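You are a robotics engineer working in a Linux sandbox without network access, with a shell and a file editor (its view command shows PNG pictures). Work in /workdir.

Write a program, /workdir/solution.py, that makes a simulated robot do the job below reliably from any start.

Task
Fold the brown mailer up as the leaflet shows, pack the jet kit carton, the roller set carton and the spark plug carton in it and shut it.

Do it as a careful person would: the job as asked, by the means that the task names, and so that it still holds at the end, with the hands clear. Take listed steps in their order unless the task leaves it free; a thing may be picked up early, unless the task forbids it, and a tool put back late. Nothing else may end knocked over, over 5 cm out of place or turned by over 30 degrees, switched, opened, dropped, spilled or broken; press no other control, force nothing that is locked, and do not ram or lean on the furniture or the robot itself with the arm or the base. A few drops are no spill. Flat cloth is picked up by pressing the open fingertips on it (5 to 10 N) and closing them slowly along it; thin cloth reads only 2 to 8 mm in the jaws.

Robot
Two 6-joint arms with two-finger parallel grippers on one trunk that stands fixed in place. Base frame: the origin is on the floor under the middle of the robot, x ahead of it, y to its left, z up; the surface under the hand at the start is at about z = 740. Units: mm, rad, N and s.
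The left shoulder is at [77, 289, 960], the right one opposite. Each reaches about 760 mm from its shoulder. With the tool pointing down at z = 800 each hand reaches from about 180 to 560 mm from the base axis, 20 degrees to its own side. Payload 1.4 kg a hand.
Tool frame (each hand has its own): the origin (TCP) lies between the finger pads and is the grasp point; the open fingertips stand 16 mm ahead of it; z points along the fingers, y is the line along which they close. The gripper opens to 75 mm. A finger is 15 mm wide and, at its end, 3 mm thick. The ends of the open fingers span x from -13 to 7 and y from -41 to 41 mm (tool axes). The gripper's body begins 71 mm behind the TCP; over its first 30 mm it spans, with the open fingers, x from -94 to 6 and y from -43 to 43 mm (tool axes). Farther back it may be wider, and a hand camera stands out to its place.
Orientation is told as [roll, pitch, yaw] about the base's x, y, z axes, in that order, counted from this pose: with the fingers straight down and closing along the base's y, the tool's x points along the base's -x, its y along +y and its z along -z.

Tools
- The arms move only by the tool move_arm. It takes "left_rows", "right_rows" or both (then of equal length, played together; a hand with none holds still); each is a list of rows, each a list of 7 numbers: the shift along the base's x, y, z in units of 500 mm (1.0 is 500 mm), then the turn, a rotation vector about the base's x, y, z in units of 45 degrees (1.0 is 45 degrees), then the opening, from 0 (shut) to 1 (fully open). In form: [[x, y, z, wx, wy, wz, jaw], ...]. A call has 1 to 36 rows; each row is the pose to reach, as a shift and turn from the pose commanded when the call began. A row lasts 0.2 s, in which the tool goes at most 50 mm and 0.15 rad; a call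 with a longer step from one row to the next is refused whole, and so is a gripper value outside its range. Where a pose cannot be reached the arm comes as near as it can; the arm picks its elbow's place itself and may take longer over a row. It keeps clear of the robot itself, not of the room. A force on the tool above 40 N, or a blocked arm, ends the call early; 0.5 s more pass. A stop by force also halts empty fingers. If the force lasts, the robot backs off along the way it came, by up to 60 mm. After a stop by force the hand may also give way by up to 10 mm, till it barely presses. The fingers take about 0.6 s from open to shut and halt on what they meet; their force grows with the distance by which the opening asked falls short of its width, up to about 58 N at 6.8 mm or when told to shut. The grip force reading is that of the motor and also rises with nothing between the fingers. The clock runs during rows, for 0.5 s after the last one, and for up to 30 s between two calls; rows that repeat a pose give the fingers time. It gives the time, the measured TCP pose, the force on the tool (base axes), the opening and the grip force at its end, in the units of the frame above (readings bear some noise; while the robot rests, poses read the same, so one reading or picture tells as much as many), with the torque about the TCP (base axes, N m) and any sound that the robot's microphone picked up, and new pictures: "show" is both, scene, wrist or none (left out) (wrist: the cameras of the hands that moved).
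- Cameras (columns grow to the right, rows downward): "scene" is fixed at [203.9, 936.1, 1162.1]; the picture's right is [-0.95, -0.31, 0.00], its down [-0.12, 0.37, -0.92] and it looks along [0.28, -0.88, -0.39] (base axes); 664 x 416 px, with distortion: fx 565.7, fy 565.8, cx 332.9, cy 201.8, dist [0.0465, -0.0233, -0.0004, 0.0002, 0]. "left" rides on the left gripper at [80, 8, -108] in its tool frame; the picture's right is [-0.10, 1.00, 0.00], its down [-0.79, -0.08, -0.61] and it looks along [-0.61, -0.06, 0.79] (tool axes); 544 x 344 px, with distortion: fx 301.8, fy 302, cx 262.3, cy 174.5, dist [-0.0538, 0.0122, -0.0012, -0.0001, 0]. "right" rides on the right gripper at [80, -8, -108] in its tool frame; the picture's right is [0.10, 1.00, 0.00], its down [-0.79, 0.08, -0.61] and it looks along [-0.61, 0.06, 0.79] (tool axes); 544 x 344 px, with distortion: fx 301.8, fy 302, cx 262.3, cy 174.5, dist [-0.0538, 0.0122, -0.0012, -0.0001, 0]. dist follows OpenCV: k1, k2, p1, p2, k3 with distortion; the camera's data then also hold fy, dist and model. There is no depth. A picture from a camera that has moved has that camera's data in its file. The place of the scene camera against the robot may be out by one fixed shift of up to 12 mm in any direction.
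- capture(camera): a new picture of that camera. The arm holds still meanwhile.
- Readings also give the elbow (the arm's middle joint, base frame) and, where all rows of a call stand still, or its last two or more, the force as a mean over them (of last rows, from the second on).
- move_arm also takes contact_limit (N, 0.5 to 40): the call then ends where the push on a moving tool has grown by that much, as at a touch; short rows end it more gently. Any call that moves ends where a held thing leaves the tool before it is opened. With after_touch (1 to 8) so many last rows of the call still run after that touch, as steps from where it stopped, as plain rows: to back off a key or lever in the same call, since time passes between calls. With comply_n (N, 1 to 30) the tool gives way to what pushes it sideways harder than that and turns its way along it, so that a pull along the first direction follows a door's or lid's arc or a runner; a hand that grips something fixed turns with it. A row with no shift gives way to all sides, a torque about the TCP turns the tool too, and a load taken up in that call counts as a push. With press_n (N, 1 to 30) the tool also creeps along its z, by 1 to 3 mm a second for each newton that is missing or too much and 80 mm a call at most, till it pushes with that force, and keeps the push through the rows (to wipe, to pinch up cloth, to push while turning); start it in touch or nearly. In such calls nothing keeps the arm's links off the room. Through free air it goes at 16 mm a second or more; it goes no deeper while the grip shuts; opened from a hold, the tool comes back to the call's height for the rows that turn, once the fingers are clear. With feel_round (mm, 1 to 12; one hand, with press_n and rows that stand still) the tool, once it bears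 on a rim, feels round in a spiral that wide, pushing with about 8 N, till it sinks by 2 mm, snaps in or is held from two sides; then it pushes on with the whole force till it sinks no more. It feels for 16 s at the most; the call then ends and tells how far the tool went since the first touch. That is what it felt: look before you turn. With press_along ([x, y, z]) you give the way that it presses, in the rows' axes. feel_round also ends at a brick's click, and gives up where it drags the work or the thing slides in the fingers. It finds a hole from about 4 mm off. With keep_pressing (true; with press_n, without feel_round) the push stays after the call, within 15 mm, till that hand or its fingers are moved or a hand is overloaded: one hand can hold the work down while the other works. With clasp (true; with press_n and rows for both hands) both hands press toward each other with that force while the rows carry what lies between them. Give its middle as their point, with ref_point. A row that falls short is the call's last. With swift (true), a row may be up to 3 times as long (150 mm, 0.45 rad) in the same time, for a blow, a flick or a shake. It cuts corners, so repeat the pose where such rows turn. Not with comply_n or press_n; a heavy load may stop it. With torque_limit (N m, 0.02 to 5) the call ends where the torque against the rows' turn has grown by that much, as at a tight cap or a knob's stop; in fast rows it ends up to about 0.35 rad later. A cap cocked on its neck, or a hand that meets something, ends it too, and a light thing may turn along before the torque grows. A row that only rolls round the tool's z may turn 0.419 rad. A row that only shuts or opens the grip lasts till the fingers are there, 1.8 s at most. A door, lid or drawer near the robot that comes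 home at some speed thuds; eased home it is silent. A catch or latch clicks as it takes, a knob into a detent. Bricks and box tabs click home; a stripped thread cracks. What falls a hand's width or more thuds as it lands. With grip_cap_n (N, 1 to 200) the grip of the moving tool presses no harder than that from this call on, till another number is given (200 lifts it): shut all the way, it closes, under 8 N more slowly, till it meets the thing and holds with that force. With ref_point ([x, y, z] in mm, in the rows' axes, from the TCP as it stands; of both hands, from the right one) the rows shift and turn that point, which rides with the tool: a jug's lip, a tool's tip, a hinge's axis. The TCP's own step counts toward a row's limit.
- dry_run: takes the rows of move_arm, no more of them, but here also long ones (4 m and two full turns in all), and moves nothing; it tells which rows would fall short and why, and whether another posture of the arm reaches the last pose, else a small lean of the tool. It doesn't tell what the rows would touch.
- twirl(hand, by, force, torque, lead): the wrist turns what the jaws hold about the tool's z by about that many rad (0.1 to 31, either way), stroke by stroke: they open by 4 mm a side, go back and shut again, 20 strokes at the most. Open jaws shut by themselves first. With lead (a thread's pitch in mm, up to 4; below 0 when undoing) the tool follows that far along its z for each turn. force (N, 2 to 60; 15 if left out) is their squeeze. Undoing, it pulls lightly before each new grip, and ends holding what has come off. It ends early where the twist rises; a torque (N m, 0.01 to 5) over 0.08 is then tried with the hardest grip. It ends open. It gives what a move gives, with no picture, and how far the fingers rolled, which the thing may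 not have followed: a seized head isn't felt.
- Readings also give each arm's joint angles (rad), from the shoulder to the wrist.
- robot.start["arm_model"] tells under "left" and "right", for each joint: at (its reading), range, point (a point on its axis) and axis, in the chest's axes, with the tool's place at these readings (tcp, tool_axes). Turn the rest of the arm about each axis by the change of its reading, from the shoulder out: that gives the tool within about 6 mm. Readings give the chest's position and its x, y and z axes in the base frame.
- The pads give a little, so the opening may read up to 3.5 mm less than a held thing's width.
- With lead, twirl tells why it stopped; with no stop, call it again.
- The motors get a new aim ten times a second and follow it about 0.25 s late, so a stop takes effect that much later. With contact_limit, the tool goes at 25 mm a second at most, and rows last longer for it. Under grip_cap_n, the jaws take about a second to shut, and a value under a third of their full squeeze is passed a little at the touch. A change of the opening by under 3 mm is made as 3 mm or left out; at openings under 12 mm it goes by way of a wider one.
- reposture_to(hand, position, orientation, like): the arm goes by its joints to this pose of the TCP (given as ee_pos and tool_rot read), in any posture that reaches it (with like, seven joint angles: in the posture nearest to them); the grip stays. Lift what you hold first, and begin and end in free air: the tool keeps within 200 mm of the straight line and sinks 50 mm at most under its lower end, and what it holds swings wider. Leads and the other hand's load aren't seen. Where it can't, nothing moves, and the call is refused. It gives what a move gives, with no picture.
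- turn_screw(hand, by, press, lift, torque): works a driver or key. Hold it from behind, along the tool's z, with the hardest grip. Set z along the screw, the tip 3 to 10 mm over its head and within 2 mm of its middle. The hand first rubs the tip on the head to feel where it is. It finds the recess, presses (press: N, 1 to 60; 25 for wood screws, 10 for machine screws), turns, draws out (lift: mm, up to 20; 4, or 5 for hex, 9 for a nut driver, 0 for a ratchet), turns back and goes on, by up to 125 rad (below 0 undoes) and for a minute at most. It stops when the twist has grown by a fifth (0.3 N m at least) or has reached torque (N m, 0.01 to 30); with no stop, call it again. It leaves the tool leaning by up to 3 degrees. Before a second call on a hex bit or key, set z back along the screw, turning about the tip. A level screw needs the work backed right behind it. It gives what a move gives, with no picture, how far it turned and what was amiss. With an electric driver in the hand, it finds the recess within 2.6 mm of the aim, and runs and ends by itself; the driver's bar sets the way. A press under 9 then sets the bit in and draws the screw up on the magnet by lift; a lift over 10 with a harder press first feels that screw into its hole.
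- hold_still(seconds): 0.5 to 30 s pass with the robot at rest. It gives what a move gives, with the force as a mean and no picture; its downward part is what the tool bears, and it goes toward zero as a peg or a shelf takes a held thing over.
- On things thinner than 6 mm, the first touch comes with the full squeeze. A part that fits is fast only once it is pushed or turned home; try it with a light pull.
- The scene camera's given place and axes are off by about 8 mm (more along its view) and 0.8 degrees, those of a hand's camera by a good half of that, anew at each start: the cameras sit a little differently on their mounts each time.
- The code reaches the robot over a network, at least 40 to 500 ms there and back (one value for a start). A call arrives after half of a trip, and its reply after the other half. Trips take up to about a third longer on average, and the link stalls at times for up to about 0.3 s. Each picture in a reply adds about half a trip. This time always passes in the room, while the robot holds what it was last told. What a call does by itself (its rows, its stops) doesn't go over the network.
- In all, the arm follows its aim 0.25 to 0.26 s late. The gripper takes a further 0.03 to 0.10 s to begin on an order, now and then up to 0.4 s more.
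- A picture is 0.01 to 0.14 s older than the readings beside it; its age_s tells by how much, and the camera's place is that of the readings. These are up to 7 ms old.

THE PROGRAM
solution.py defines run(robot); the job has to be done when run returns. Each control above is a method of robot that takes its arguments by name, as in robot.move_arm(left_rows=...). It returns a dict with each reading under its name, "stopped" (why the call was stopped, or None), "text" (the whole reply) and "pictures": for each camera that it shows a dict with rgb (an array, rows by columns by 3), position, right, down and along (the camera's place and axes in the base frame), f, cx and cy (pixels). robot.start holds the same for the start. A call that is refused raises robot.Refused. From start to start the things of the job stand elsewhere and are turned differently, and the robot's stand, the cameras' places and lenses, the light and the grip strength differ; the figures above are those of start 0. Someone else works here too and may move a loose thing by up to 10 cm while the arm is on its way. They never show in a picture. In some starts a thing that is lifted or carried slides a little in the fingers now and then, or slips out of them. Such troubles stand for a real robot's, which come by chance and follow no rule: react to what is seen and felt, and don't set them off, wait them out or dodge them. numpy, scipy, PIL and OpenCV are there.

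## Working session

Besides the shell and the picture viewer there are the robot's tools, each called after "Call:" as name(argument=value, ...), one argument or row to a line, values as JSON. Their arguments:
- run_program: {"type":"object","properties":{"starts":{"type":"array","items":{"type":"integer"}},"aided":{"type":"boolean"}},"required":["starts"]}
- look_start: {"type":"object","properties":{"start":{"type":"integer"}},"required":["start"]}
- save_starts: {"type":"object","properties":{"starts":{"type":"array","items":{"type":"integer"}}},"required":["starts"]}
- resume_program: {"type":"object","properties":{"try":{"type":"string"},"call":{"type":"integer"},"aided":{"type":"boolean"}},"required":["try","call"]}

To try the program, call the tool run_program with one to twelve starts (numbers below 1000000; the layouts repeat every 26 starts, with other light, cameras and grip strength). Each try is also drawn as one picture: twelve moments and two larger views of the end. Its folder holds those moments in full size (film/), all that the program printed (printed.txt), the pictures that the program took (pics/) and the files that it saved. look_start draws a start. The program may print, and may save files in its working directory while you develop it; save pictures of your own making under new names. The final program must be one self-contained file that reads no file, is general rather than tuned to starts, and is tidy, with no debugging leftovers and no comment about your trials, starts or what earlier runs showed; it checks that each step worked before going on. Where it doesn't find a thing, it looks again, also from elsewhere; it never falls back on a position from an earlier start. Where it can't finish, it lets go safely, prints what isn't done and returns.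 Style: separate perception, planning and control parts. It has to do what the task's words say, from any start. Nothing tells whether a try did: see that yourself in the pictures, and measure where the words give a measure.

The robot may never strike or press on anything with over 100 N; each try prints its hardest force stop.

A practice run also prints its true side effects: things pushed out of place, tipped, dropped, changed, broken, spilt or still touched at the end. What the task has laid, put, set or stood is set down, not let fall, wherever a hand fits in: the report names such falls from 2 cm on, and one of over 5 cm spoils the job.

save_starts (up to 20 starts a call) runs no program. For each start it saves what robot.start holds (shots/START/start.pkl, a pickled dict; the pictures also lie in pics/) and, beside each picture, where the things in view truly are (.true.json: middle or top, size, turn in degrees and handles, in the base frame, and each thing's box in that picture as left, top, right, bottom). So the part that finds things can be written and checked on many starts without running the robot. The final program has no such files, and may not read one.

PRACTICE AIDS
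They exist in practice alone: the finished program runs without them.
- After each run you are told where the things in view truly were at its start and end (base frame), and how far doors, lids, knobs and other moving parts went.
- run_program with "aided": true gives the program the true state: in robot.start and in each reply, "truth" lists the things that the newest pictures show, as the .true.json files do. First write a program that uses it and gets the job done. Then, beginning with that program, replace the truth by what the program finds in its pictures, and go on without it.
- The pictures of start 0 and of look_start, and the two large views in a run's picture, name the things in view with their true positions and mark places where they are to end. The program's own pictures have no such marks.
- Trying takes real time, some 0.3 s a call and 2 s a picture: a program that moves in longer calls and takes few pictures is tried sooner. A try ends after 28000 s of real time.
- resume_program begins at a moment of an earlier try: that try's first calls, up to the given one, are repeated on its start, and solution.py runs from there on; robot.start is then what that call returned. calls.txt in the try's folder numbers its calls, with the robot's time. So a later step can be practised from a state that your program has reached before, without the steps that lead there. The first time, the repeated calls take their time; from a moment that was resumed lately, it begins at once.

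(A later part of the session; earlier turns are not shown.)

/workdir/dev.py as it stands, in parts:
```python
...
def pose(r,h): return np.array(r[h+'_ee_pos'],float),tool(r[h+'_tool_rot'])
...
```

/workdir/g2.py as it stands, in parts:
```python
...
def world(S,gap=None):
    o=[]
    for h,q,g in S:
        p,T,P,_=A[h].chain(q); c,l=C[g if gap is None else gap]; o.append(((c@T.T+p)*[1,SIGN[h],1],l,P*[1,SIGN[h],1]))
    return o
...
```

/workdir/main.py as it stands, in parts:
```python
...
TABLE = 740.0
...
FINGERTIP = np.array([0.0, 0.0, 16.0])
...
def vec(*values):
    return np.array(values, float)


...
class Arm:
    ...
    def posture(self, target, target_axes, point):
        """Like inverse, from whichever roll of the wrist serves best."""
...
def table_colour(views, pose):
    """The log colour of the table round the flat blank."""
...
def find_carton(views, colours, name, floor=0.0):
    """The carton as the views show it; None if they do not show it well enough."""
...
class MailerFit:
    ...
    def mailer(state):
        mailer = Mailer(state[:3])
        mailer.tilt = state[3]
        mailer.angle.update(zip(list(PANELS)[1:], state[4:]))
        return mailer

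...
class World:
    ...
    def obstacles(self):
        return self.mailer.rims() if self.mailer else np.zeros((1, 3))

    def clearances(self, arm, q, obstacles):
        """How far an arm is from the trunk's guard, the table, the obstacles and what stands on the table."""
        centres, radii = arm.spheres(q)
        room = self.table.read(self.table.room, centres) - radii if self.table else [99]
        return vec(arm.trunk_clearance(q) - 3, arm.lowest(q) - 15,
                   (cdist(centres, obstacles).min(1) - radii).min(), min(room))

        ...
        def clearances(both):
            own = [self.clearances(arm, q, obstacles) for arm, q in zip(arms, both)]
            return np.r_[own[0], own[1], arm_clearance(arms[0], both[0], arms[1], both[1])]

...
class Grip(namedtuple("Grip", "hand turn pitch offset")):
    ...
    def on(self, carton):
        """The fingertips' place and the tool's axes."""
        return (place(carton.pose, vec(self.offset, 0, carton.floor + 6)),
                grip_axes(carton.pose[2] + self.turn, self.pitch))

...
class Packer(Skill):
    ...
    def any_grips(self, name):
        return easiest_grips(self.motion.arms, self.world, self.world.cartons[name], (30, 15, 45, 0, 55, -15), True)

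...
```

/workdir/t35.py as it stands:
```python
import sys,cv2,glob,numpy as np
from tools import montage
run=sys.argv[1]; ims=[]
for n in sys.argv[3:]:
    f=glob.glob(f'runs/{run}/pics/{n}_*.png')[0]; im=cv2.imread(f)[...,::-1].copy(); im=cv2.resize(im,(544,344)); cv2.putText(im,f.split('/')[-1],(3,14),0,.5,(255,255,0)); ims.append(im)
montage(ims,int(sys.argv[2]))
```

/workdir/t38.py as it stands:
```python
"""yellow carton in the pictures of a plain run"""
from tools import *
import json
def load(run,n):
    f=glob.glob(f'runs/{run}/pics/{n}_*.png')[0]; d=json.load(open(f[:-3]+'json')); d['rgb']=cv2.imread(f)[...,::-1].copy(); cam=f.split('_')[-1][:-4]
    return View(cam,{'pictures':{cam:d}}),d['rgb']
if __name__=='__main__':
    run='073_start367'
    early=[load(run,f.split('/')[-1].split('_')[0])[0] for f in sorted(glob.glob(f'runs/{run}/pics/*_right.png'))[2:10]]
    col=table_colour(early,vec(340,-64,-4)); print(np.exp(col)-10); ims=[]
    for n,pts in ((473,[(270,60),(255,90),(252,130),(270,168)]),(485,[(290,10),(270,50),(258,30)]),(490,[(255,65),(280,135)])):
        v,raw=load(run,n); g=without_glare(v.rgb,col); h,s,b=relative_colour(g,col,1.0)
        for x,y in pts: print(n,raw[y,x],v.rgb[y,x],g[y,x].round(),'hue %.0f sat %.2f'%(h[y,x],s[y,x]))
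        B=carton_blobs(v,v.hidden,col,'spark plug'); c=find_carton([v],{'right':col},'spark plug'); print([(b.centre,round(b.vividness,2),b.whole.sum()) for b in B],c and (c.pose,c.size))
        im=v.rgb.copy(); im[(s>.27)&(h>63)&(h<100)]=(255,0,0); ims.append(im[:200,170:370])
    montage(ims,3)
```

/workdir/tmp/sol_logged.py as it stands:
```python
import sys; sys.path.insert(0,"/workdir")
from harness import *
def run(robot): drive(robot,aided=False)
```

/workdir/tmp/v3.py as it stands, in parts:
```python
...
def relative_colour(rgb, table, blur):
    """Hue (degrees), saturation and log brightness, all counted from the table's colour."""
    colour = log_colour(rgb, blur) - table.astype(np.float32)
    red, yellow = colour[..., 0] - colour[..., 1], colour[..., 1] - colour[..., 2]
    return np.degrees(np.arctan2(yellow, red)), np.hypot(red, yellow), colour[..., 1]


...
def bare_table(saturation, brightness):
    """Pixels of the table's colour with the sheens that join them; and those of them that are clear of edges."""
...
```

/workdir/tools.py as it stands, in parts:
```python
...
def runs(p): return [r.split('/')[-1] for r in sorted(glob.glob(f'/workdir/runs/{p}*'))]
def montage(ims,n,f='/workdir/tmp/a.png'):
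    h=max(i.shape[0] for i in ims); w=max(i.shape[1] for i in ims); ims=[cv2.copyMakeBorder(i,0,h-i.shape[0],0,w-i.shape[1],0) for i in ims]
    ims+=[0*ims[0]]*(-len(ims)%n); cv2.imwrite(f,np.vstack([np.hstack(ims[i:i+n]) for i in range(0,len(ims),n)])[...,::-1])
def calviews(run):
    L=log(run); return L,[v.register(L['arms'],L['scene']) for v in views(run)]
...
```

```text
truly, at the end (base frame, mm): brown mailer right wall top middle [408.0, -149.0, 815.0], turned to 81.3 degrees (shut 90.0, open 0.0); brown mailer right front ear middle [374.0, -151.0, 777.0], turned to 89.6 degrees (shut 90.0, open 0.0); brown mailer right outer wall middle [408.0, -152.0, 778.0], turned to 89.7 degrees (shut 90.0, open 0.0); brown mailer right inner wall middle [408.0, -145.0, 780.0], turned to 98.1 degrees (shut 90.0, open 0.0); brown mailer right lid wing middle [409.0, -137.0, 785.0], turned to 98.0 degrees (shut 90.0, open 0.0); brown mailer left wall top middle [395.0, 51.0, 815.0], turned to 80.7 degrees (shut 90.0, open 0.0); brown mailer lid middle [402.0, -49.0, 812.0], turned to 91.3 degrees (shut 90.0, open 0.0); brown mailer front wall middle [340.0, -53.0, 778.0], turned to 89.3 degrees (shut 90.0, open 0.0); brown mailer tuck flap middle [343.0, -53.0, 777.0], turned to 88.4 degrees (shut 90.0, open 0.0); brown mailer left front ear middle [360.0, 48.0, 777.0], turned to 89.6 degrees (shut 90.0, open 0.0); brown mailer left outer wall middle [394.0, 54.0, 778.0], turned to 89.7 degrees (shut 90.0, open 0.0); brown mailer left inner wall middle [395.0, 47.0, 780.0], turned to 98.6 degrees (shut 90.0, open 0.0); brown mailer left lid wing middle [397.0, 38.0, 785.0], turned to 99.5 degrees (shut 90.0, open 0.0); brown mailer back wall middle [462.0, -45.0, 778.0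], turned to 90.9 degrees (shut 90.0, open 0.0)
truly, parts that move: brown mailer front wall turns from 90 (shut) to 0 (open) degrees: 0 at the start, 0 to 147 on the way, 89.3 at the end; brown mailer right front ear turns from 90 (shut) to 0 (open) degrees: -0 at the start, -27.9 to 149.3 on the way, 89.6 at the end; brown mailer right outer wall turns from 90 (shut) to 0 (open) degrees: 0 at the start, -0.1 to 90.4 on the way, 89.7 at the end; brown mailer right wall top turns from 90 (shut) to 0 (open) degrees: 0 at the start, 0 to 99.4 on the way, 81.3 at the end; brown mailer right back ear turns from 90 (shut) to 0 (open) degrees: 0 at the start, 0 to 161.6 on the way, 89.6 at the end; brown mailer right inner wall turns from 90 (shut) to 0 (open) degrees: 0 at the start, 0 to 107.4 on the way, 98.1 at the end; brown mailer left front ear turns from 90 (shut) to 0 (open) degrees: -0 at the start, -27.9 to 148.4 on the way, 89.6 at the end; brown mailer right lid wing turns from 90 (shut) to 0 (open) degrees: 0 at the start, 0 to 165.8 on the way, 98 at the end
The mailer is folded, packed and shut.

start 399: the program ran to its end; ended at 1180 s after 544 calls; force stops 0; side effects: none; picture: runs/077_start399/film.png
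truly, at the start (base frame, mm): brown mailer middle [327.0, 144.0, 741.0], turned -121.0 degrees; jet kit carton middle [300.0, 447.0, 748.0], turned 141.0 degrees; brown mailer inside top [331.0, 142.0, 743.0], turned -121.0 degrees; roller set carton middle [396.0, -222.0, 749.0], turned -117.0 degrees; spark plug carton middle [232.0, -219.0, 750.0], turned -122.0 degrees; brown mailer right wall top middle [235.0, -10.0, 741.0], turned to 0.0 degrees (shut 90.0, open 0.0); brown mailer right outer wall middle [255.0, 24.0, 741.0], turned to 0.0 degrees (shut 90.0, open 0.0); brown mailer right inner wall middle [215.0, -44.0, 741.0], turned to 0.0 degrees (shut 90.0, open 0.0); brown mailer right back ear middle [345.0, -15.0, 741.0], turned to 0.0 degrees (shut 90.0, open 0.0); brown mailer right front ear middle [179.0, 84.0, 741.0], turned to -0.0 degrees (shut 90.0, open 0.0); brown mailer left front ear middle [310.0, 303.0, 741.0], turned to -0.0 degrees (shut 90.0, open 0.0); brown mailer right lid wing middle [433.0, -59.0, 741.0], turned to 0.0 degrees (shut 90.0, open 0.0); brown mailer front wall middle [244.0, 194.0, 741.0], turned to 0.0 degrees (shut 90.0, open 0.0); brown mailer left outer wall middle [400.0, 264.0, 741.0], turned to 0.0 degrees (shut 90.0, open 0.0); brown mailer back wall middle [412.0, 93.0, 741.0], turned to -0.0 degrees (shut 90.0, open 0.0); brown mailer left wall top middle [420.0, 298.0, 741.0], turned to 0.0 degrees (shut 90.0, open 0.0)
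truly, at the end (base frame, mm): brown mailer left wall top middle [369.0, 101.0, 815.0], turned to 80.6 degrees (shut 90.0, open 0.0); brown mailer right wall top middle [372.0, -100.0, 815.0], turned to 82.1 degrees (shut 90.0, open 0.0); brown mailer left front ear middle [334.0, 100.0, 777.0], turned to 89.6 degrees (shut 90.0, open 0.0); brown mailer left outer wall middle [368.0, 104.0, 778.0], turned to 89.7 degrees (shut 90.0, open 0.0); brown mailer right outer wall middle [372.0, -103.0, 778.0], turned to 89.7 degrees (shut 90.0, open 0.0); brown mailer left inner wall middle [369.0, 97.0, 780.0], turned to 98.8 degrees (shut 90.0, open 0.0); brown mailer right inner wall middle [372.0, -96.0, 779.0], turned to 97.3 degrees (shut 90.0, open 0.0); brown mailer left lid wing middle [370.0, 89.0, 785.0], turned to 97.6 degrees (shut 90.0, open 0.0); brown mailer right lid wing middle [373.0, -88.0, 785.0], turned to 97.0 degrees (shut 90.0, open 0.0); brown mailer lid middle [370.0, 0.0, 812.0], turned to 91.2 degrees (shut 90.0, open 0.0); brown mailer front wall middle [308.0, -1.0, 778.0], turned to 89.3 degrees (shut 90.0, open 0.0); brown mailer tuck flap middle [311.0, 0.0, 777.0], turned to 88.5 degrees (shut 90.0, open 0.0); brown mailer back wall middle [431.0, 1.0, 778.0], turned to 91.0 degrees (shut 90.0, open 0.0)
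truly, parts that move: brown mailer right wall top turns from 90 (shut) to 0 (open) degrees: 0 at the start, 0 to 99.4 on the way, 82.1 at the end; brown mailer right outer wall turns from 90 (shut) to 0 (open) degrees: 0 at the start, 0 to 90.4 on the way, 89.7 at the end; brown mailer right inner wall turns from 90 (shut) to 0 (open) degrees: 0 at the start, 0 to 110 on the way, 97.3 at the end; brown mailer right back ear turns from 90 (shut) to 0 (open) degrees: 0 at the start, 0 to 163.3 on the way, 89.6 at the end; brown mailer right front ear turns from 90 (shut) to 0 (open) degrees: -0 at the start, -28 to 150.3 on the way, 89.6 at the end; brown mailer left front ear turns from 90 (shut) to 0 (open) degrees: -0 at the start, -28 to 149.4 on the way, 89.6 at the end; brown mailer right lid wing turns from 90 (shut) to 0 (open) degrees: 0 at the start, 0 to 164.2 on the way, 97 at the end; brown mailer front wall turns from 90 (shut) to 0 (open) degrees: 0 at the start, 0 to 147.2 on the way, 89.3 at the end
Trying again to pack the spark plug carton: the spark plug carton has moved.
The mailer is folded, packed and shut.

start 400: the program ran to its end; ended at 1235 s after 555 calls; force stops 0; side effects: none; picture: runs/077_start400/film.png
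truly, at the start (base frame, mm): brown mailer middle [470.0, -240.0, 741.0], turned -174.0 degrees; jet kit carton middle [655.0, -77.0, 748.0], turned 132.0 degrees; brown mailer inside top [470.0, -244.0, 743.0], turned -174.0 degrees; roller set carton middle [276.0, -589.0, 749.0], turned -102.0 degrees; spark plug carton middle [60.0, -501.0, 750.0], turned -164.0 degrees; brown mailer right inner wall middle [252.0, -263.0, 741.0], turned to 0.0 degrees (shut 90.0, open 0.0); brown mailer right wall top middle [291.0, -259.0, 741.0], turned to 0.0 degrees (shut 90.0, open 0.0); brown mailer right outer wall middle [331.0, -255.0, 741.0], turned to 0.0 degrees (shut 90.0, open 0.0); brown mailer right back ear middle [353.0, -350.0, 741.0], turned to 0.0 degrees (shut 90.0, open 0.0); brown mailer right front ear middle [333.0, -157.0, 741.0], turned to -0.0 degrees (shut 90.0, open 0.0); brown mailer right lid wing middle [371.0, -446.0, 741.0], turned to 0.0 degrees (shut 90.0, open 0.0); brown mailer front wall middle [460.0, -143.0, 741.0], turned to 0.0 degrees (shut 90.0, open 0.0); brown mailer back wall middle [480.0, -338.0, 741.0], turned to -0.0 degrees (shut 90.0, open 0.0); brown mailer lid middle [490.0, -434.0, 741.0], turned to -0.0 degrees (shut 90.0, open 0.0); brown mailer left front ear middle [587.0, -131.0, 741.0], turned to -0.0 degrees (shut 90.0, open 0.0); brown mailer tuck flap middle [499.0, -526.0, 741.0], turned to -0.0 degrees (shut 90.0, open 0.0)
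truly, at the end (base frame, mm): brown mailer middle [386.0, -109.0, 741.0], turned -86.0 degrees; brown mailer right wall top middle [394.0, -209.0, 815.0], turned to 82.9 degrees (shut 90.0, open 0.0); brown mailer right front ear middle [360.0, -211.0, 777.0], turned to 89.6 degrees (shut 90.0, open 0.0); brown mailer right lid wing middle [394.0, -198.0, 785.0], turned to 94.8 degrees (shut 90.0, open 0.0); brown mailer right outer wall middle [394.0, -212.0, 778.0], turned to 89.7 degrees (shut 90.0, open 0.0); brown mailer right inner wall middle [394.0, -205.0, 779.0], turned to 96.5 degrees (shut 90.0, open 0.0); brown mailer lid middle [387.0, -109.0, 812.0], turned to 91.2 degrees (shut 90.0, open 0.0); brown mailer front wall middle [325.0, -113.0, 778.0], turned to 89.3 degrees (shut 90.0, open 0.0); brown mailer tuck flap middle [328.0, -113.0, 777.0], turned to 88.5 degrees (shut 90.0, open 0.0); brown mailer back wall middle [447.0, -104.0, 778.0], turned to 91.0 degrees (shut 90.0, open 0.0); brown mailer left wall top middle [379.0, -9.0, 815.0], turned to 81.7 degrees (shut 90.0, open 0.0); brown mailer left lid wing middle [381.0, -20.0, 785.0], turned to 96.0 degrees (shut 90.0, open 0.0); brown mailer left front ear middle [345.0, -12.0, 777.0], turned to 89.6 degrees (shut 90.0, open 0.0); brown mailer left inner wall middle [379.0, -13.0, 780.0], turned to 97.7 degrees (shut 90.0, open 0.0); brown mailer left outer wall middle [379.0, -6.0, 778.0], turned to 89.7 degrees (shut 90.0, open 0.0)
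truly, parts that move: brown mailer right inner wall turns from 90 (shut) to 0 (open) degrees: 0 at the start, 0 to 109.2 on the way, 96.5 at the end; brown mailer right wall top turns from 90 (shut) to 0 (open) degrees: 0 at the start, 0 to 99.3 on the way, 82.9 at the end; brown mailer right outer wall turns from 90 (shut) to 0 (open) degrees: 0 at the start, 0 to 90.4 on the way, 89.7 at the end; brown mailer right back ear turns from 90 (shut) to 0 (open) degrees: 0 at the start, 0 to 161 on the way, 89.6 at the end; brown mailer right front ear turns from 90 (shut) to 0 (open) degrees: -0 at the start, -27.9 to 149.3 on the way, 89.6 at the end; brown mailer right lid wing turns from 90 (shut) to 0 (open) degrees: 0 at the start, 0 to 160.5 on the way, 94.8 at the end; brown mailer front wall turns from 90 (shut) to 0 (open) degrees: 0 at the start, 0 to 147 on the way, 89.3 at the end; brown mailer back wall turns from 90 (shut) to 0 (open) degrees: -0 at the start, -0 to 91.1 on the way, 91 at the end
The mailer is folded, packed and shut.

start 403: the program ran to its end; ended at 1207 s after 522 calls; force stops 0; side effects: none; picture: runs/077_start403/film.png
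truly, at the start (base frame, mm): brown mailer middle [418.0, 111.0, 741.0], turned -123.0 degrees; jet kit carton middle [360.0, 397.0, 748.0], turned 14.0 degrees; brown mailer inside top [421.0, 109.0, 743.0], turned -123.0 degrees; roller set carton middle [461.0, -269.0, 749.0], turned 139.0 degrees; spark plug carton middle [313.0, -285.0, 750.0], turned 125.0 degrees; brown mailer front wall middle [336.0, 164.0, 741.0], turned to 0.0 degrees (shut 90.0, open 0.0); brown mailer left front ear middle [406.0, 271.0, 741.0], turned to -0.0 degrees (shut 90.0, open 0.0); brown mailer right inner wall middle [298.0, -73.0, 741.0], turned to 0.0 degrees (shut 90.0, open 0.0); brown mailer right wall top middle [319.0, -40.0, 741.0], turned to 0.0 degrees (shut 90.0, open 0.0); brown mailer left outer wall middle [494.0, 228.0, 741.0], turned to 0.0 degrees (shut 90.0, open 0.0); brown mailer right outer wall middle [341.0, -6.0, 741.0], turned to 0.0 degrees (shut 90.0, open 0.0); brown mailer right front ear middle [267.0, 57.0, 741.0], turned to -0.0 degrees (shut 90.0, open 0.0); brown mailer left wall top middle [516.0, 262.0, 741.0], turned to 0.0 degrees (shut 90.0, open 0.0); brown mailer right back ear middle [429.0, -49.0, 741.0], turned to 0.0 degrees (shut 90.0, open 0.0); brown mailer left inner wall middle [537.0, 294.0, 741.0], turned to 0.0 degrees (shut 90.0, open 0.0); brown mailer back wall middle [500.0, 57.0, 741.0], turned to -0.0 degrees (shut 90.0, open 0.0)
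truly, at the end (base frame, mm): brown mailer right wall top middle [369.0, -102.0, 815.0], turned to 81.2 degrees (shut 90.0, open 0.0); brown mailer left wall top middle [369.0, 98.0, 815.0], turned to 81.5 degrees (shut 90.0, open 0.0); brown mailer right outer wall middle [369.0, -105.0, 778.0], turned to 89.7 degrees (shut 90.0, open 0.0); brown mailer left front ear middle [335.0, 98.0, 777.0], turned to 89.6 degrees (shut 90.0, open 0.0); brown mailer left outer wall middle [369.0, 102.0, 778.0], turned to 89.7 degrees (shut 90.0, open 0.0); brown mailer right inner wall middle [369.0, -98.0, 780.0], turned to 98.1 degrees (shut 90.0, open 0.0); brown mailer right lid wing middle [370.0, -90.0, 785.0], turned to 97.7 degrees (shut 90.0, open 0.0); brown mailer left inner wall middle [369.0, 95.0, 780.0], turned to 97.9 degrees (shut 90.0, open 0.0); brown mailer left lid wing middle [370.0, 86.0, 785.0], turned to 97.9 degrees (shut 90.0, open 0.0); brown mailer lid middle [369.0, -2.0, 812.0], turned to 91.2 degrees (shut 90.0, open 0.0); brown mailer front wall middle [307.0, -2.0, 778.0], turned to 89.3 degrees (shut 90.0, open 0.0); brown mailer tuck flap middle [310.0, -2.0, 777.0], turned to 88.5 degrees (shut 90.0, open 0.0); brown mailer back wall middle [430.0, -2.0, 778.0], turned to 91.0 degrees (shut 90.0, open 0.0)
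truly, parts that move: brown mailer front wall turns from 90 (shut) to 0 (open) degrees: 0 at the start, 0 to 147.4 on the way, 89.3 at the end; brown mailer left front ear turns from 90 (shut) to 0 (open) degrees: -0 at the start, -28.5 to 149.1 on the way, 89.6 at the end; brown mailer right inner wall turns from 90 (shut) to 0 (open) degrees: 0 at the start, 0 to 110.7 on the way, 98.1 at the end; brown mailer right wall top turns from 90 (shut) to 0 (open) degrees: 0 at the start, 0 to 99.4 on the way, 81.2 at the end; brown mailer left outer wall turns from 90 (shut) to 0 (open) degrees: 0 at the start, 0 to 90.4 on the way, 89.7 at the end; brown mailer right outer wall turns from 90 (shut) to 0 (open) degrees: 0 at the start, 0 to 90.4 on the way, 89.7 at the end; brown mailer right front ear turns from 90 (shut) to 0 (open) degrees: -0 at the start, -28.5 to 150 on the way, 89.6 at the end; brown mailer left wall top turns from 90 (shut) to 0 (open) degrees: 0 at the start, 0 to 99.5 on the way, 81.5 at the end
Trying again to pack the spark plug carton: the spark plug carton has moved.
The mailer is folded, packed and shut.

start 404: the program ran to its end; ended at 1081 s after 522 calls; force stops 0; side effects: none; picture: runs/077_start404/film.png
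truly, at the start (base frame, mm): brown mailer middle [302.0, 62.0, 741.0], turned -115.0 degrees; jet kit carton middle [305.0, 448.0, 748.0], turned -37.0 degrees; brown mailer inside top [306.0, 60.0, 743.0], turned -115.0 degrees; roller set carton middle [411.0, -315.0, 749.0], turned -15.0 degrees; spark plug carton middle [272.0, -277.0, 750.0], turned 59.0 degrees; brown mailer right wall top middle [225.0, -101.0, 741.0], turned to 0.0 degrees (shut 90.0, open 0.0); brown mailer right outer wall middle [242.0, -65.0, 741.0], turned to 0.0 degrees (shut 90.0, open 0.0); brown mailer right inner wall middle [208.0, -136.0, 741.0], turned to 0.0 degrees (shut 90.0, open 0.0); brown mailer right back ear middle [334.0, -95.0, 741.0], turned to 0.0 degrees (shut 90.0, open 0.0); brown mailer front wall middle [214.0, 104.0, 741.0], turned to 0.0 degrees (shut 90.0, open 0.0); brown mailer right front ear middle [160.0, -12.0, 741.0], turned to -0.0 degrees (shut 90.0, open 0.0); brown mailer left front ear middle [269.0, 219.0, 741.0], turned to -0.0 degrees (shut 90.0, open 0.0); brown mailer left outer wall middle [362.0, 188.0, 741.0], turned to 0.0 degrees (shut 90.0, open 0.0); brown mailer right lid wing middle [426.0, -130.0, 741.0], turned to 0.0 degrees (shut 90.0, open 0.0); brown mailer back wall middle [391.0, 20.0, 741.0], turned to -0.0 degrees (shut 90.0, open 0.0); brown mailer left wall top middle [379.0, 224.0, 741.0], turned to 0.0 degrees (shut 90.0, open 0.0)
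truly, at the end (base frame, mm): brown mailer right wall top middle [367.0, -100.0, 815.0], turned to 81.6 degrees (shut 90.0, open 0.0); brown mailer left wall top middle [366.0, 100.0, 815.0], turned to 81.5 degrees (shut 90.0, open 0.0); brown mailer left front ear middle [332.0, 100.0, 777.0], turned to 89.6 degrees (shut 90.0, open 0.0); brown mailer left outer wall middle [366.0, 104.0, 778.0], turned to 89.7 degrees (shut 90.0, open 0.0); brown mailer right outer wall middle [367.0, -103.0, 778.0], turned to 89.7 degrees (shut 90.0, open 0.0); brown mailer left inner wall middle [366.0, 96.0, 780.0], turned to 97.9 degrees (shut 90.0, open 0.0); brown mailer right inner wall middle [367.0, -96.0, 780.0], turned to 97.8 degrees (shut 90.0, open 0.0); brown mailer left lid wing middle [368.0, 89.0, 785.0], turned to 96.8 degrees (shut 90.0, open 0.0); brown mailer right lid wing middle [369.0, -87.0, 785.0], turned to 99.5 degrees (shut 90.0, open 0.0); brown mailer lid middle [367.0, 0.0, 812.0], turned to 91.2 degrees (shut 90.0, open 0.0); brown mailer front wall middle [305.0, 0.0, 778.0], turned to 89.3 degrees (shut 90.0, open 0.0); brown mailer tuck flap middle [308.0, 0.0, 777.0], turned to 88.5 degrees (shut 90.0, open 0.0); brown mailer back wall middle [428.0, 0.0, 778.0], turned to 91.0 degrees (shut 90.0, open 0.0)
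truly, parts that move: brown mailer right wall top turns from 90 (shut) to 0 (open) degrees: 0 at the start, 0 to 99.3 on the way, 81.6 at the end; brown mailer right outer wall turns from 90 (shut) to 0 (open) degrees: 0 at the start, 0 to 90.4 on the way, 89.7 at the end; brown mailer right inner wall turns from 90 (shut) to 0 (open) degrees: 0 at the start, 0 to 99.6 on the way, 97.8 at the end; brown mailer right back ear turns from 90 (shut) to 0 (open) degrees: 0 at the start, 0 to 165 on the way, 89.6 at the end; brown mailer front wall turns from 90 (shut) to 0 (open) degrees: 0 at the start, 0 to 147.2 on the way, 89.3 at the end; brown mailer right front ear turns from 90 (shut) to 0 (open) degrees: -0 at the start, -27.9 to 149.5 on the way, 89.6 at the end; brown mailer left front ear turns from 90 (shut) to 0 (open) degrees: -0 at the start, -27.9 to 149.1 on the way, 89.6 at the end; brown mailer left outer wall turns from 90 (shut) to 0 (open) degrees: 0 at the start, 0 to 90.4 on the way, 89.7 at the end
The mailer is folded, packed and shut.

start 411: the program ran to its end; ended at 1043 s after 522 calls; force stops 0; side effects: none; picture: runs/077_start411/film.png
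truly, at the start (base frame, mm): brown mailer middle [416.0, 46.0, 741.0], turned -74.0 degrees; jet kit carton middle [377.0, 391.0, 748.0], turned 42.0 degrees; brown mailer inside top [420.0, 47.0, 743.0], turned -74.0 degrees; roller set carton middle [571.0, -247.0, 749.0], turned -146.0 degrees; spark plug carton middle [367.0, -341.0, 750.0], turned -85.0 degrees; brown mailer left front ear middle [288.0, 141.0, 741.0], turned to -0.0 degrees (shut 90.0, open 0.0); brown mailer front wall middle [322.0, 18.0, 741.0], turned to 0.0 degrees (shut 90.0, open 0.0); brown mailer left outer wall middle [377.0, 180.0, 741.0], turned to 0.0 degrees (shut 90.0, open 0.0); brown mailer left wall top middle [366.0, 219.0, 741.0], turned to 0.0 degrees (shut 90.0, open 0.0); brown mailer left inner wall middle [355.0, 256.0, 741.0], turned to 0.0 degrees (shut 90.0, open 0.0); brown mailer left back ear middle [473.0, 196.0, 741.0], turned to 0.0 degrees (shut 90.0, open 0.0); brown mailer right front ear middle [359.0, -104.0, 741.0], turned to -0.0 degrees (shut 90.0, open 0.0); brown mailer back wall middle [510.0, 74.0, 741.0], turned to -0.0 degrees (shut 90.0, open 0.0); brown mailer right outer wall middle [456.0, -88.0, 741.0], turned to 0.0 degrees (shut 90.0, open 0.0); brown mailer right wall top middle [467.0, -127.0, 741.0], turned to 0.0 degrees (shut 90.0, open 0.0); brown mailer right back ear middle [545.0, -49.0, 741.0], turned to 0.0 degrees (shut 90.0, open 0.0)
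truly, at the end (base frame, mm): brown mailer right wall top middle [360.0, -101.0, 815.0], turned to 82.6 degrees (shut 90.0, open 0.0); brown mailer left wall top middle [368.0, 100.0, 815.0], turned to 80.6 degrees (shut 90.0, open 0.0); brown mailer left front ear middle [334.0, 101.0, 777.0], turned to 89.6 degrees (shut 90.0, open 0.0); brown mailer right outer wall middle [360.0, -104.0, 778.0], turned to 89.7 degrees (shut 90.0, open 0.0); brown mailer left outer wall middle [368.0, 103.0, 778.0], turned to 89.7 degrees (shut 90.0, open 0.0); brown mailer right inner wall middle [360.0, -97.0, 779.0], turned to 96.8 degrees (shut 90.0, open 0.0); brown mailer right lid wing middle [362.0, -89.0, 785.0], turned to 97.1 degrees (shut 90.0, open 0.0); brown mailer left inner wall middle [368.0, 96.0, 780.0], turned to 98.8 degrees (shut 90.0, open 0.0); brown mailer left lid wing middle [369.0, 88.0, 785.0], turned to 98.1 degrees (shut 90.0, open 0.0); brown mailer lid middle [365.0, 0.0, 812.0], turned to 91.2 degrees (shut 90.0, open 0.0); brown mailer front wall middle [302.0, 2.0, 778.0], turned to 89.3 degrees (shut 90.0, open 0.0); brown mailer tuck flap middle [305.0, 2.0, 777.0], turned to 88.4 degrees (shut 90.0, open 0.0); brown mailer back wall middle [425.0, -3.0, 778.0], turned to 91.0 degrees (shut 90.0, open 0.0)
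truly, parts that move: brown mailer left front ear turns from 90 (shut) to 0 (open) degrees: -0 at the start, -27.9 to 149 on the way, 89.6 at the end; brown mailer front wall turns from 90 (shut) to 0 (open) degrees: 0 at the start, 0 to 147 on the way, 89.3 at the end; brown mailer left outer wall turns from 90 (shut) to 0 (open) degrees: 0 at the start, 0 to 90.4 on the way, 89.7 at the end; brown mailer left wall top turns from 90 (shut) to 0 (open) degrees: 0 at the start, 0 to 99.7 on the way, 80.6 at the end; brown mailer left inner wall turns from 90 (shut) to 0 (open) degrees: 0 at the start, 0 to 110.9 on the way, 98.8 at the end; brown mailer left back ear turns from 90 (shut) to 0 (open) degrees: 0 at the start, 0 to 162.6 on the way, 89.6 at the end; brown mailer right front ear turns from 90 (shut) to 0 (open) degrees: -0 at the start, -27.9 to 150.4 on the way, 89.6 at the end; brown mailer back wall turns from 90 (shut) to 0 (open) degrees: -0 at the start, -0 to 91.1 on the way, 91 at the end
The mailer is folded, packed and shut.

start 413: the program ran to its end; ended at 1083 s after 541 calls; force stops 0; side effects: none; picture: runs/077_start413/film.png
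truly, at the start (base frame, mm): brown mailer middle [267.0, 151.0, 741.0], turned -48.0 degrees; jet kit carton middle [84.0, 501.0, 748.0], turned 167.0 degrees; brown mailer inside top [270.0, 154.0, 743.0], turned -48.0 degrees; roller set carton middle [547.0, -18.0, 749.0], turned -172.0 degrees; spark plug carton middle [407.0, -140.0, 750.0], turned -13.0 degrees; brown mailer right front ear middle [282.0, -8.0, 741.0], turned to -0.0 degrees (shut 90.0, open 0.0); brown mailer left lid wing middle [331.0, 371.0, 741.0], turned to 0.0 degrees (shut 90.0, open 0.0); brown mailer right outer wall middle [361.0, 48.0, 741.0], turned to 0.0 degrees (shut 90.0, open 0.0); brown mailer front wall middle [195.0, 86.0, 741.0], turned to 0.0 degrees (shut 90.0, open 0.0); brown mailer right wall top middle [388.0, 18.0, 741.0], turned to 0.0 degrees (shut 90.0, open 0.0); brown mailer right inner wall middle [415.0, -11.0, 741.0], turned to 0.0 degrees (shut 90.0, open 0.0); brown mailer left back ear middle [253.0, 311.0, 741.0], turned to 0.0 degrees (shut 90.0, open 0.0); brown mailer lid middle [411.0, 282.0, 741.0], turned to -0.0 degrees (shut 90.0, open 0.0); brown mailer tuck flap middle [480.0, 345.0, 741.0], turned to -0.0 degrees (shut 90.0, open 0.0); brown mailer right back ear middle [425.0, 122.0, 741.0], turned to 0.0 degrees (shut 90.0, open 0.0); brown mailer back wall middle [340.0, 217.0, 741.0], turned to -0.0 degrees (shut 90.0, open 0.0)
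truly, at the end (base frame, mm): brown mailer middle [362.0, 76.0, 741.0], turned -91.0 degrees; brown mailer left wall top middle [363.0, 176.0, 815.0], turned to 80.9 degrees (shut 90.0, open 0.0); brown mailer left front ear middle [329.0, 176.0, 777.0], turned to 89.6 degrees (shut 90.0, open 0.0); brown mailer left outer wall middle [363.0, 179.0, 778.0], turned to 89.7 degrees (shut 90.0, open 0.0); brown mailer left lid wing middle [364.0, 164.0, 785.0], turned to 97.8 degrees (shut 90.0, open 0.0); brown mailer left inner wall middle [363.0, 172.0, 780.0], turned to 98.5 degrees (shut 90.0, open 0.0); brown mailer lid middle [362.0, 76.0, 812.0], turned to 91.2 degrees (shut 90.0, open 0.0); brown mailer front wall middle [300.0, 76.0, 778.0], turned to 89.3 degrees (shut 90.0, open 0.0); brown mailer tuck flap middle [303.0, 76.0, 777.0], turned to 88.5 degrees (shut 90.0, open 0.0); brown mailer right wall top middle [361.0, -25.0, 815.0], turned to 81.3 degrees (shut 90.0, open 0.0); brown mailer back wall middle [423.0, 75.0, 778.0], turned to 91.0 degrees (shut 90.0, open 0.0); brown mailer right outer wall middle [361.0, -28.0, 778.0], turned to 89.7 degrees (shut 90.0, open 0.0); brown mailer right inner wall middle [361.0, -21.0, 780.0], turned to 98.1 degrees (shut 90.0, open 0.0); brown mailer right lid wing middle [362.0, -12.0, 785.0], turned to 98.9 degrees (shut 90.0, open 0.0); mailer leaflet middle [690.0, 385.0, 873.0], turned -61.0 degrees
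truly, parts that move: brown mailer right front ear turns from 90 (shut) to 0 (open) degrees: -0 at the start, -27.9 to 149.8 on the way, 89.6 at the end; brown mailer left lid wing turns from 90 (shut) to 0 (open) degrees: 0 at the start, 0 to 165.3 on the way, 97.8 at the end; brown mailer right outer wall turns from 90 (shut) to 0 (open) degrees: 0 at the start, 0 to 90.4 on the way, 89.7 at the end; brown mailer front wall turns from 90 (shut) to 0 (open) degrees: 0 at the start, 0 to 146.9 on the way, 89.3 at the end; brown mailer right wall top turns from 90 (shut) to 0 (open) degrees: 0 at the start, -0.2 to 99.3 on the way, 81.3 at the end; brown mailer right inner wall turns from 90 (shut) to 0 (open) degrees: 0 at the start, 0 to 110.2 on the way, 98.1 at the end; brown mailer left back ear turns from 90 (shut) to 0 (open) degrees: 0 at the start, -0.2 to 162.1 on the way, 89.6 at the end; brown mailer lid turns from 90 (shut) to 0 (open) degrees: -0 at the start, -24.5 to 91.2 on the way, 91.2 at the end
The mailer is folded, packed and shut.
```

```bash
cd /workdir; ls runs/077_start392/pics/*.png | sed 's/.*\///' | awk -F_ '$1>385' | head -26 | tr '\n' ' '; sed -n 360,410p runs/077_start392/calls.txt | awk '{printf "%s:%s%s ",$1,$2,substr($4,1,1)}'; ls runs/077_start392/film
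```

```text
389_left.png 400_left.png 401_right.png 402_scene.png 417_scene.png 421_right.png 427_left.png 433_left.png 434_right.png 435_scene.png 437_left.png 438_right.png 439_scene.png 441_left.png 442_right.png 443_scene.png 445_left.png 446_right.png 447_scene.png 451_left.png 452_right.png 453_scene.png 455_left.png 456_right.png 457_scene.png 459_left.png 360:783.7m 361:785.9m 362:788.8m 363:789.0c 364:789.3c 365:789.6c 366:797.1m 367:801.4m 368:803.0m 369:803.9m 370:804.9m 371:805.8m 372:807.7m 373:809.8m 374:810.7m 375:811.6m 376:813.6m 377:814.5m 378:815.5m 379:817.6m 380:817.9c 381:823.3m 382:824.3m 383:825.2m 384:825.4c 385:829.2m 386:830.1m 387:834.4m 388:835.8m 389:837.0m 390:837.2c 391:838.5m 392:839.9m 393:841.2m 394:842.9m 395:846.9m 396:847.1c 397:847.4c 398:847.8c 399:867.7m 400:867.9c 401:868.4c 402:868.7c 403:888.9m 404:889.1c 405:889.5c 406:889.8c 407:913.0m 408:913.2c 409:913.5c 410:913.9c 00_0s.png
01_78s.png
02_188s.png
03_364s.png
04_542s.png
05_667s.png
06_890s.png
07_1030s.png
08_1121s.png
09_1188s.png
10_1339s.png
11_1345s.png
```

```bash
cd /workdir && python3 t35.py 077_start392 3 400 402 417 421 427 435 && python3 -c "
import cv2; a=cv2.imread('tmp/a.png'); cv2.imwrite('tmp/a.png',cv2.resize(a,None,fx=.75,fy=.75,interpolation=cv2.INTER_AREA))"
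```

```text
(no output)
```

View /workdir/tmp/a.png

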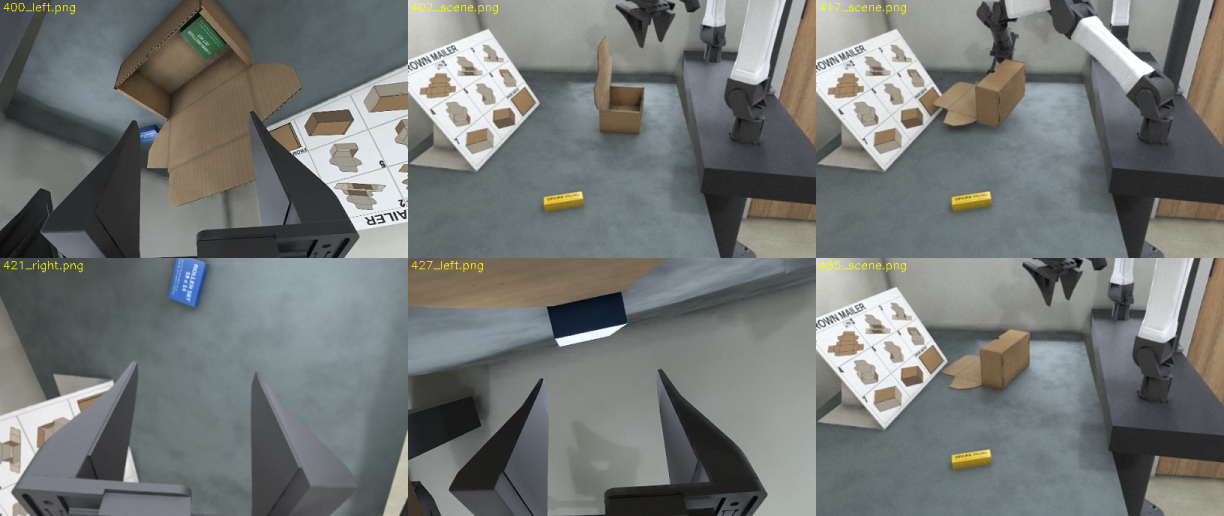

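```bash
cd /workdir && sed -n 5,14p src/50_plan.py; sed -n '/^def easiest_pull/,$p' src/50_plan.py; grep -n "def spheres" -A10 src/20_arm.py | cut -d- -f2-; grep -n "^HAND_SPHERES" -A3 src/20_arm.py | cut -c1-130
```

```text
class World:
    """What is known to be where, and ways through it."""

    def __init__(self):
        self.mailer = self.table = None
        self.cartons, self.missed_grips = {}, []

    def obstacles(self):
        return self.mailer.rims() if self.mailer else np.zeros((1, 3))

def easiest_pull(arms, world, carton):
    """Hand, tool axes and shift to draw a carton by its top to where it is easier to grip; None if there are none."""
    table, top = world.table, place(carton.pose, carton.size[2] * UP)
    others = [other.corners() for other in world.cartons.values() if other is not carton]
    in_the_way = np.vstack([world.obstacles(), *others])[:, :2]
    best, least = None, 80.0
    for direction in at_height(COMPASS[::3], 0):
        shift = 80 * direction
        moved = carton._replace(pose=carton.pose + shift)
        if table.read(table.support, top + shift) < 45 or cdist([moved.pose[:2]], in_the_way).min() < 55:
            continue
        cost, grip = easiest_grips(arms, world, moved, (30, 0))[0]
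        arm = arms[grip.hand]
        heading = np.degrees(np.arctan2(*(top - arm.points[0])[1::-1]))
        for lean, turn in product((25, 45), (0, -45, 45)):
            axes = rot(np.cross(UP, direction) * np.radians(lean)) @ grip_axes(heading + turn, 0)
            total = cost + max(strain(arm, world, at, axes) for at in (top, top + shift))
            if total < least:
                best, least = (grip.hand, axes, shift), total
    return best


def free_spot(arms, world, carton, keep_clear, grip):
    """A place nearby where a hand can set a carton down clear of the polygons, and take it again."""
    table = world.table
    usable = (table.distances(keep_clear) > 70) & (table.support > 55) & (table.room > 85)
    spots = table.grid[::3, ::3][usable[::3, ::3]][:, :2]
    heading = spots - arms[grip.hand].points[0, :2]
    effort = np.linalg.norm(spots - carton.pose[:2], axis=1) + 2 * np.abs(np.linalg.norm(heading, axis=1) - 380)
    best, least = None, 5.0
    for k in np.argsort(effort)[:200:2]:
        yaw = np.degrees(np.arctan2(*heading[k, ::-1])) - grip.turn
        moved = carton._replace(pose=np.r_[spots[k], yaw], floor=0.0)
        cost = max(grip._replace(pitch=pitch, offset=0).cost(arms, world, moved) for pitch in {grip.pitch, 30})
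        if cost < least:
            best, least = moved, cost
        if least < 1:
            break
    return best


145:    def spheres(self, q):
        """Centres and radii of spheres that cover the hand, its camera, the wrist and the forearm."""
        position, tool, points, _ = self.chain(q)
        hand = np.array([(0, 0, 0, 42), (-35, 0, -40, 55), (-20, 0, -85, 55), (-70, 0, -85, 55),
                         (-44, 0, -135, 45), (-44, 0, -190, 45), (35, 0, -122, 22), (87, 0, -120, 28)], float)
        centres = np.vstack([hand[:, :3] @ tool.T + position, points[4], np.linspace(points[3], points[2], 6)])
        return centres, np.r_[hand[:, 3], 50, 42, 42, 42, 50, 75, 105]

    def trunk_clearance(self, q):
        """How far the hand is from where the robot would halt it to spare its trunk or upper arm."""
        position, tool, points, _ = self.nominal.chain(q - self.error(q - self.offset))
```

```bash
cd /workdir && cat > t45.py <<'E'
from t38 import *
def state(run,n):
    return [pickle.loads(s['job']) for s in pickle.load(open(f'runs/{run}/states.pkl','rb')) if s['next']==n][0]
def tall(arm,W,at,axes):
    q=arm.posture(at,axes,FINGERTIP)[0]; O=W.obstacles(); return np.r_[W.clearances(arm,q,O[O[:,2]>TABLE+30])[2:]].round()
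if __name__=='__main__':
    run='077_start392'; pics=sorted(glob.glob(f'runs/{run}/pics/*_right.png'))
    early=[load(run,f.split('/')[-1].split('_')[0])[0] for f in pics[2:10]]; col=table_colour(early,vec(306,158,20))
    for f in pics:
        n=f.split('/')[-1].split('_')[0]
        if int(n)<70 or 380<int(n)<425:
            c=find_carton([load(run,n)[0]],{'right':col},'roller set')
            if c: print(n,c.pose.round(),end=' ')
    print([r for r in runs('06')+runs('07') if int(r[9:])%26==2])
    J=state('070_start340',11); W=J.world; A=J.motion.arms; print(W.mailer.pose,W.table.ends,{k:c.pose for k,c in W.cartons.items()})
    c=W.cartons['roller set']
    for cost,g in J.packer.any_grips('roller set'): print(round(cost,1),g,tall(A[g.hand],W,*g.on(c)))
E
python3 t45.py; grep '^grip' runs/070_start340/detail.txt
```

```text
grip roller set Grip(hand='right', turn=0, pitch=30, offset=np.float64(0.0)) 43.5
grip spark plug Grip(hand='right', turn=0, pitch=0, offset=np.float64(0.0)) 23.5
grip jet kit Grip(hand='left', turn=0, pitch=30, offset=0) 45.1
grip roller set Grip(hand='right', turn=0, pitch=30, offset=0) 43.7
grip spark plug Grip(hand='right', turn=0, pitch=30, offset=0) 23.5Traceback (most recent call last):
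  File "/workdir/t45.py", line 12, in <module>
    c=find_carton([load(run,n)[0]],{'right':col},'roller set')
  File "/workdir/main.py", line 815, in find_carton
    blobs = [blob for view in views for blob in carton_blobs(view, view.hidden, colours[view.camera], name)]
                                                                                ~~~~~~~^^^^^^^^^^^^^
KeyError: 'scene'
```

```bash
cd /workdir && sed -i 's/for f in pics:/for f in pics[1:]:/' t45.py && python3 t45.py 2>&1 | tail -5 | cut -c1-700
```

```text
006 [ 497. -216.   66.] 049 [ 496. -215.   66.] 056 [ 486. -220.   67.] 060 [ 485. -221.   68.] 384 [ 474. -213.   64.] 401 [ 474. -211.   64.] 421 [ 481. -216.   68.] ['061_start106', '068_start210', '070_start340', '077_start392']
[381.   22.5  -1.1] [-460.9  734.6] {'jet kit': array([377.7,  78.1,  -1.5]), 'roller set': array([ 438.4, -344.8,   -6.7]), 'spark plug': array([ 517. , -268.4,    4.2])}
0.0 Grip(hand='right', turn=0, pitch=30, offset=np.float64(0.0)) [157.  31.]
56.1 Grip(hand='left', turn=0, pitch=55, offset=np.float64(-15.0)) [74. 69.]
```

```bash
cd /workdir; sed 's/aided=False/aided=False,upto=1/' tmp/sol_logged.py > solution.py; cat solution.py
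```

```text
import sys; sys.path.insert(0,"/workdir")
from harness import *
def run(robot): drive(robot,aided=False,upto=1)
```

Call:
run_program(
  starts=[392],
  aided=true,
)

```text
start 392: the program ran to its end; ended at 86 s after 50 calls; force stops 0; side effects: none; picture: runs/078_start392/film.png
truly, at the start (base frame, mm): brown mailer middle [306.0, 158.0, 741.0], turned -70.0 degrees; jet kit carton middle [351.0, 485.0, 748.0], turned -101.0 degrees; brown mailer inside top [309.0, 159.0, 743.0], turned -70.0 degrees; roller set carton middle [490.0, -228.0, 749.0], turned 68.0 degrees; spark plug carton middle [300.0, -173.0, 750.0], turned -156.0 degrees; brown mailer right front ear middle [259.0, 5.0, 741.0], turned to -0.0 degrees (shut 90.0, open 0.0); brown mailer left outer wall middle [257.0, 289.0, 741.0], turned to 0.0 degrees (shut 90.0, open 0.0); brown mailer left back ear middle [352.0, 311.0, 741.0], turned to 0.0 degrees (shut 90.0, open 0.0); brown mailer right wall top middle [368.0, -11.0, 741.0], turned to 0.0 degrees (shut 90.0, open 0.0); brown mailer right outer wall middle [354.0, 26.0, 741.0], turned to 0.0 degrees (shut 90.0, open 0.0); brown mailer back wall middle [398.0, 192.0, 741.0], turned to -0.0 degrees (shut 90.0, open 0.0); brown mailer right inner wall middle [381.0, -48.0, 741.0], turned to 0.0 degrees (shut 90.0, open 0.0); brown mailer left wall top middle [244.0, 327.0, 741.0], turned to 0.0 degrees (shut 90.0, open 0.0); brown mailer left front ear middle [171.0, 244.0, 741.0], turned to -0.0 degrees (shut 90.0, open 0.0); brown mailer front wall middle [214.0, 124.0, 741.0], turned to 0.0 degrees (shut 90.0, open 0.0); brown mailer left inner wall middle [230.0, 363.0, 741.0], turned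 to 0.0 degrees (shut 90.0, open 0.0)
truly, at the end (base frame, mm): brown mailer middle [306.0, 158.0, 741.0], turned -70.0 degrees; jet kit carton middle [351.0, 485.0, 748.0], turned -101.0 degrees; brown mailer inside top [309.0, 159.0, 743.0], turned -70.0 degrees; roller set carton middle [490.0, -228.0, 749.0], turned 68.0 degrees; spark plug carton middle [300.0, -173.0, 750.0], turned -156.0 degrees; brown mailer left inner wall middle [230.0, 363.0, 741.0], turned to 0.0 degrees (shut 90.0, open 0.0); brown mailer right inner wall middle [381.0, -48.0, 741.0], turned to 0.0 degrees (shut 90.0, open 0.0); brown mailer right wall top middle [368.0, -11.0, 741.0], turned to 0.0 degrees (shut 90.0, open 0.0); brown mailer left wall top middle [244.0, 327.0, 741.0], turned to 0.0 degrees (shut 90.0, open 0.0); brown mailer right front ear middle [259.0, 5.0, 741.0], turned to -0.0 degrees (shut 90.0, open 0.0); brown mailer left front ear middle [171.0, 244.0, 741.0], turned to -0.0 degrees (shut 90.0, open 0.0); brown mailer right outer wall middle [354.0, 26.0, 741.0], turned to 0.0 degrees (shut 90.0, open 0.0); brown mailer left outer wall middle [257.0, 289.0, 741.0], turned to 0.0 degrees (shut 90.0, open 0.0); brown mailer right back ear middle [440.0, 71.0, 741.0], turned to 0.0 degrees (shut 90.0, open 0.0); brown mailer left back ear middle [352.0, 311.0, 741.0], turned to 0.0 degrees (shut 90.0, open 0.0); brown mailer front wall middle [214.0, 124.0, 741.0], turned to 0.0 degrees (shut 90.0, open 0.0)
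truly, parts that move: brown mailer right front ear turns from 90 (shut) to 0 (open) degrees: -0 at the start, -0 to -0 on the way, -0 at the end; brown mailer left outer wall turns from 90 (shut) to 0 (open) degrees: 0 at the start, 0 to 0 on the way, 0 at the end; brown mailer left back ear turns from 90 (shut) to 0 (open) degrees: 0 at the start, 0 to 0 on the way, 0 at the end; brown mailer right wall top turns from 90 (shut) to 0 (open) degrees: 0 at the start, 0 to 0 on the way, 0 at the end; brown mailer right outer wall turns from 90 (shut) to 0 (open) degrees: 0 at the start, 0 to 0 on the way, 0 at the end; brown mailer back wall turns from 90 (shut) to 0 (open) degrees: -0 at the start, -0 to -0 on the way, -0 at the end; brown mailer right inner wall turns from 90 (shut) to 0 (open) degrees: 0 at the start, 0 to 0 on the way, 0 at the end; brown mailer left wall top turns from 90 (shut) to 0 (open) degrees: 0 at the start, 0 to 0 on the way, 0 at the end
ALL DONE
t None calls 50 cpu 11 MB 158
```

```bash
cd /workdir && cp tmp/v3.py solution.py && cat > t46.py <<'E'
"""table map of a logged run and the bare masks of its wide survey views"""
from t45 import *
def mapim(T):
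    im=np.zeros(T.room.shape+(3,),np.uint8)+60; im[T.support>0]=(90,160,90); im[T.room<=0]=(200,60,60); return cv2.resize(im[::-1,::-1][40:260],(544,344))
if __name__=='__main__':
    r=sys.argv[1]; J=state(r,1); T=J.world.table; L,V=calviews(r); print(T.ends,T.edge,{k:np.exp(c)-10 for k,c in L['colours'].items()})
    ims=[mapim(T)]
    for v in [v for v in V if v.camera==sys.argv[2]][-5:]:
        _,s,b=relative_colour(v.rgb,L['colours'][v.camera],2.0); m=bare_table(s,b)[...,0]>0; im=v.rgb.copy(); im[m&(v.hidden==0),1]=190; ims.append(im)
    montage([cv2.resize(i,(380,240)) for i in ims],3)
E
python3 t46.py 078_start392 right
```

```text
[-451.   735.1] 170.48670615912428 {'scene': array([116.2, 124.8, 130.4], dtype=float32), 'left': array([ 97.6, 105.8, 104.9], dtype=float32), 'right': array([113. , 121.3, 117.4], dtype=float32)}
```

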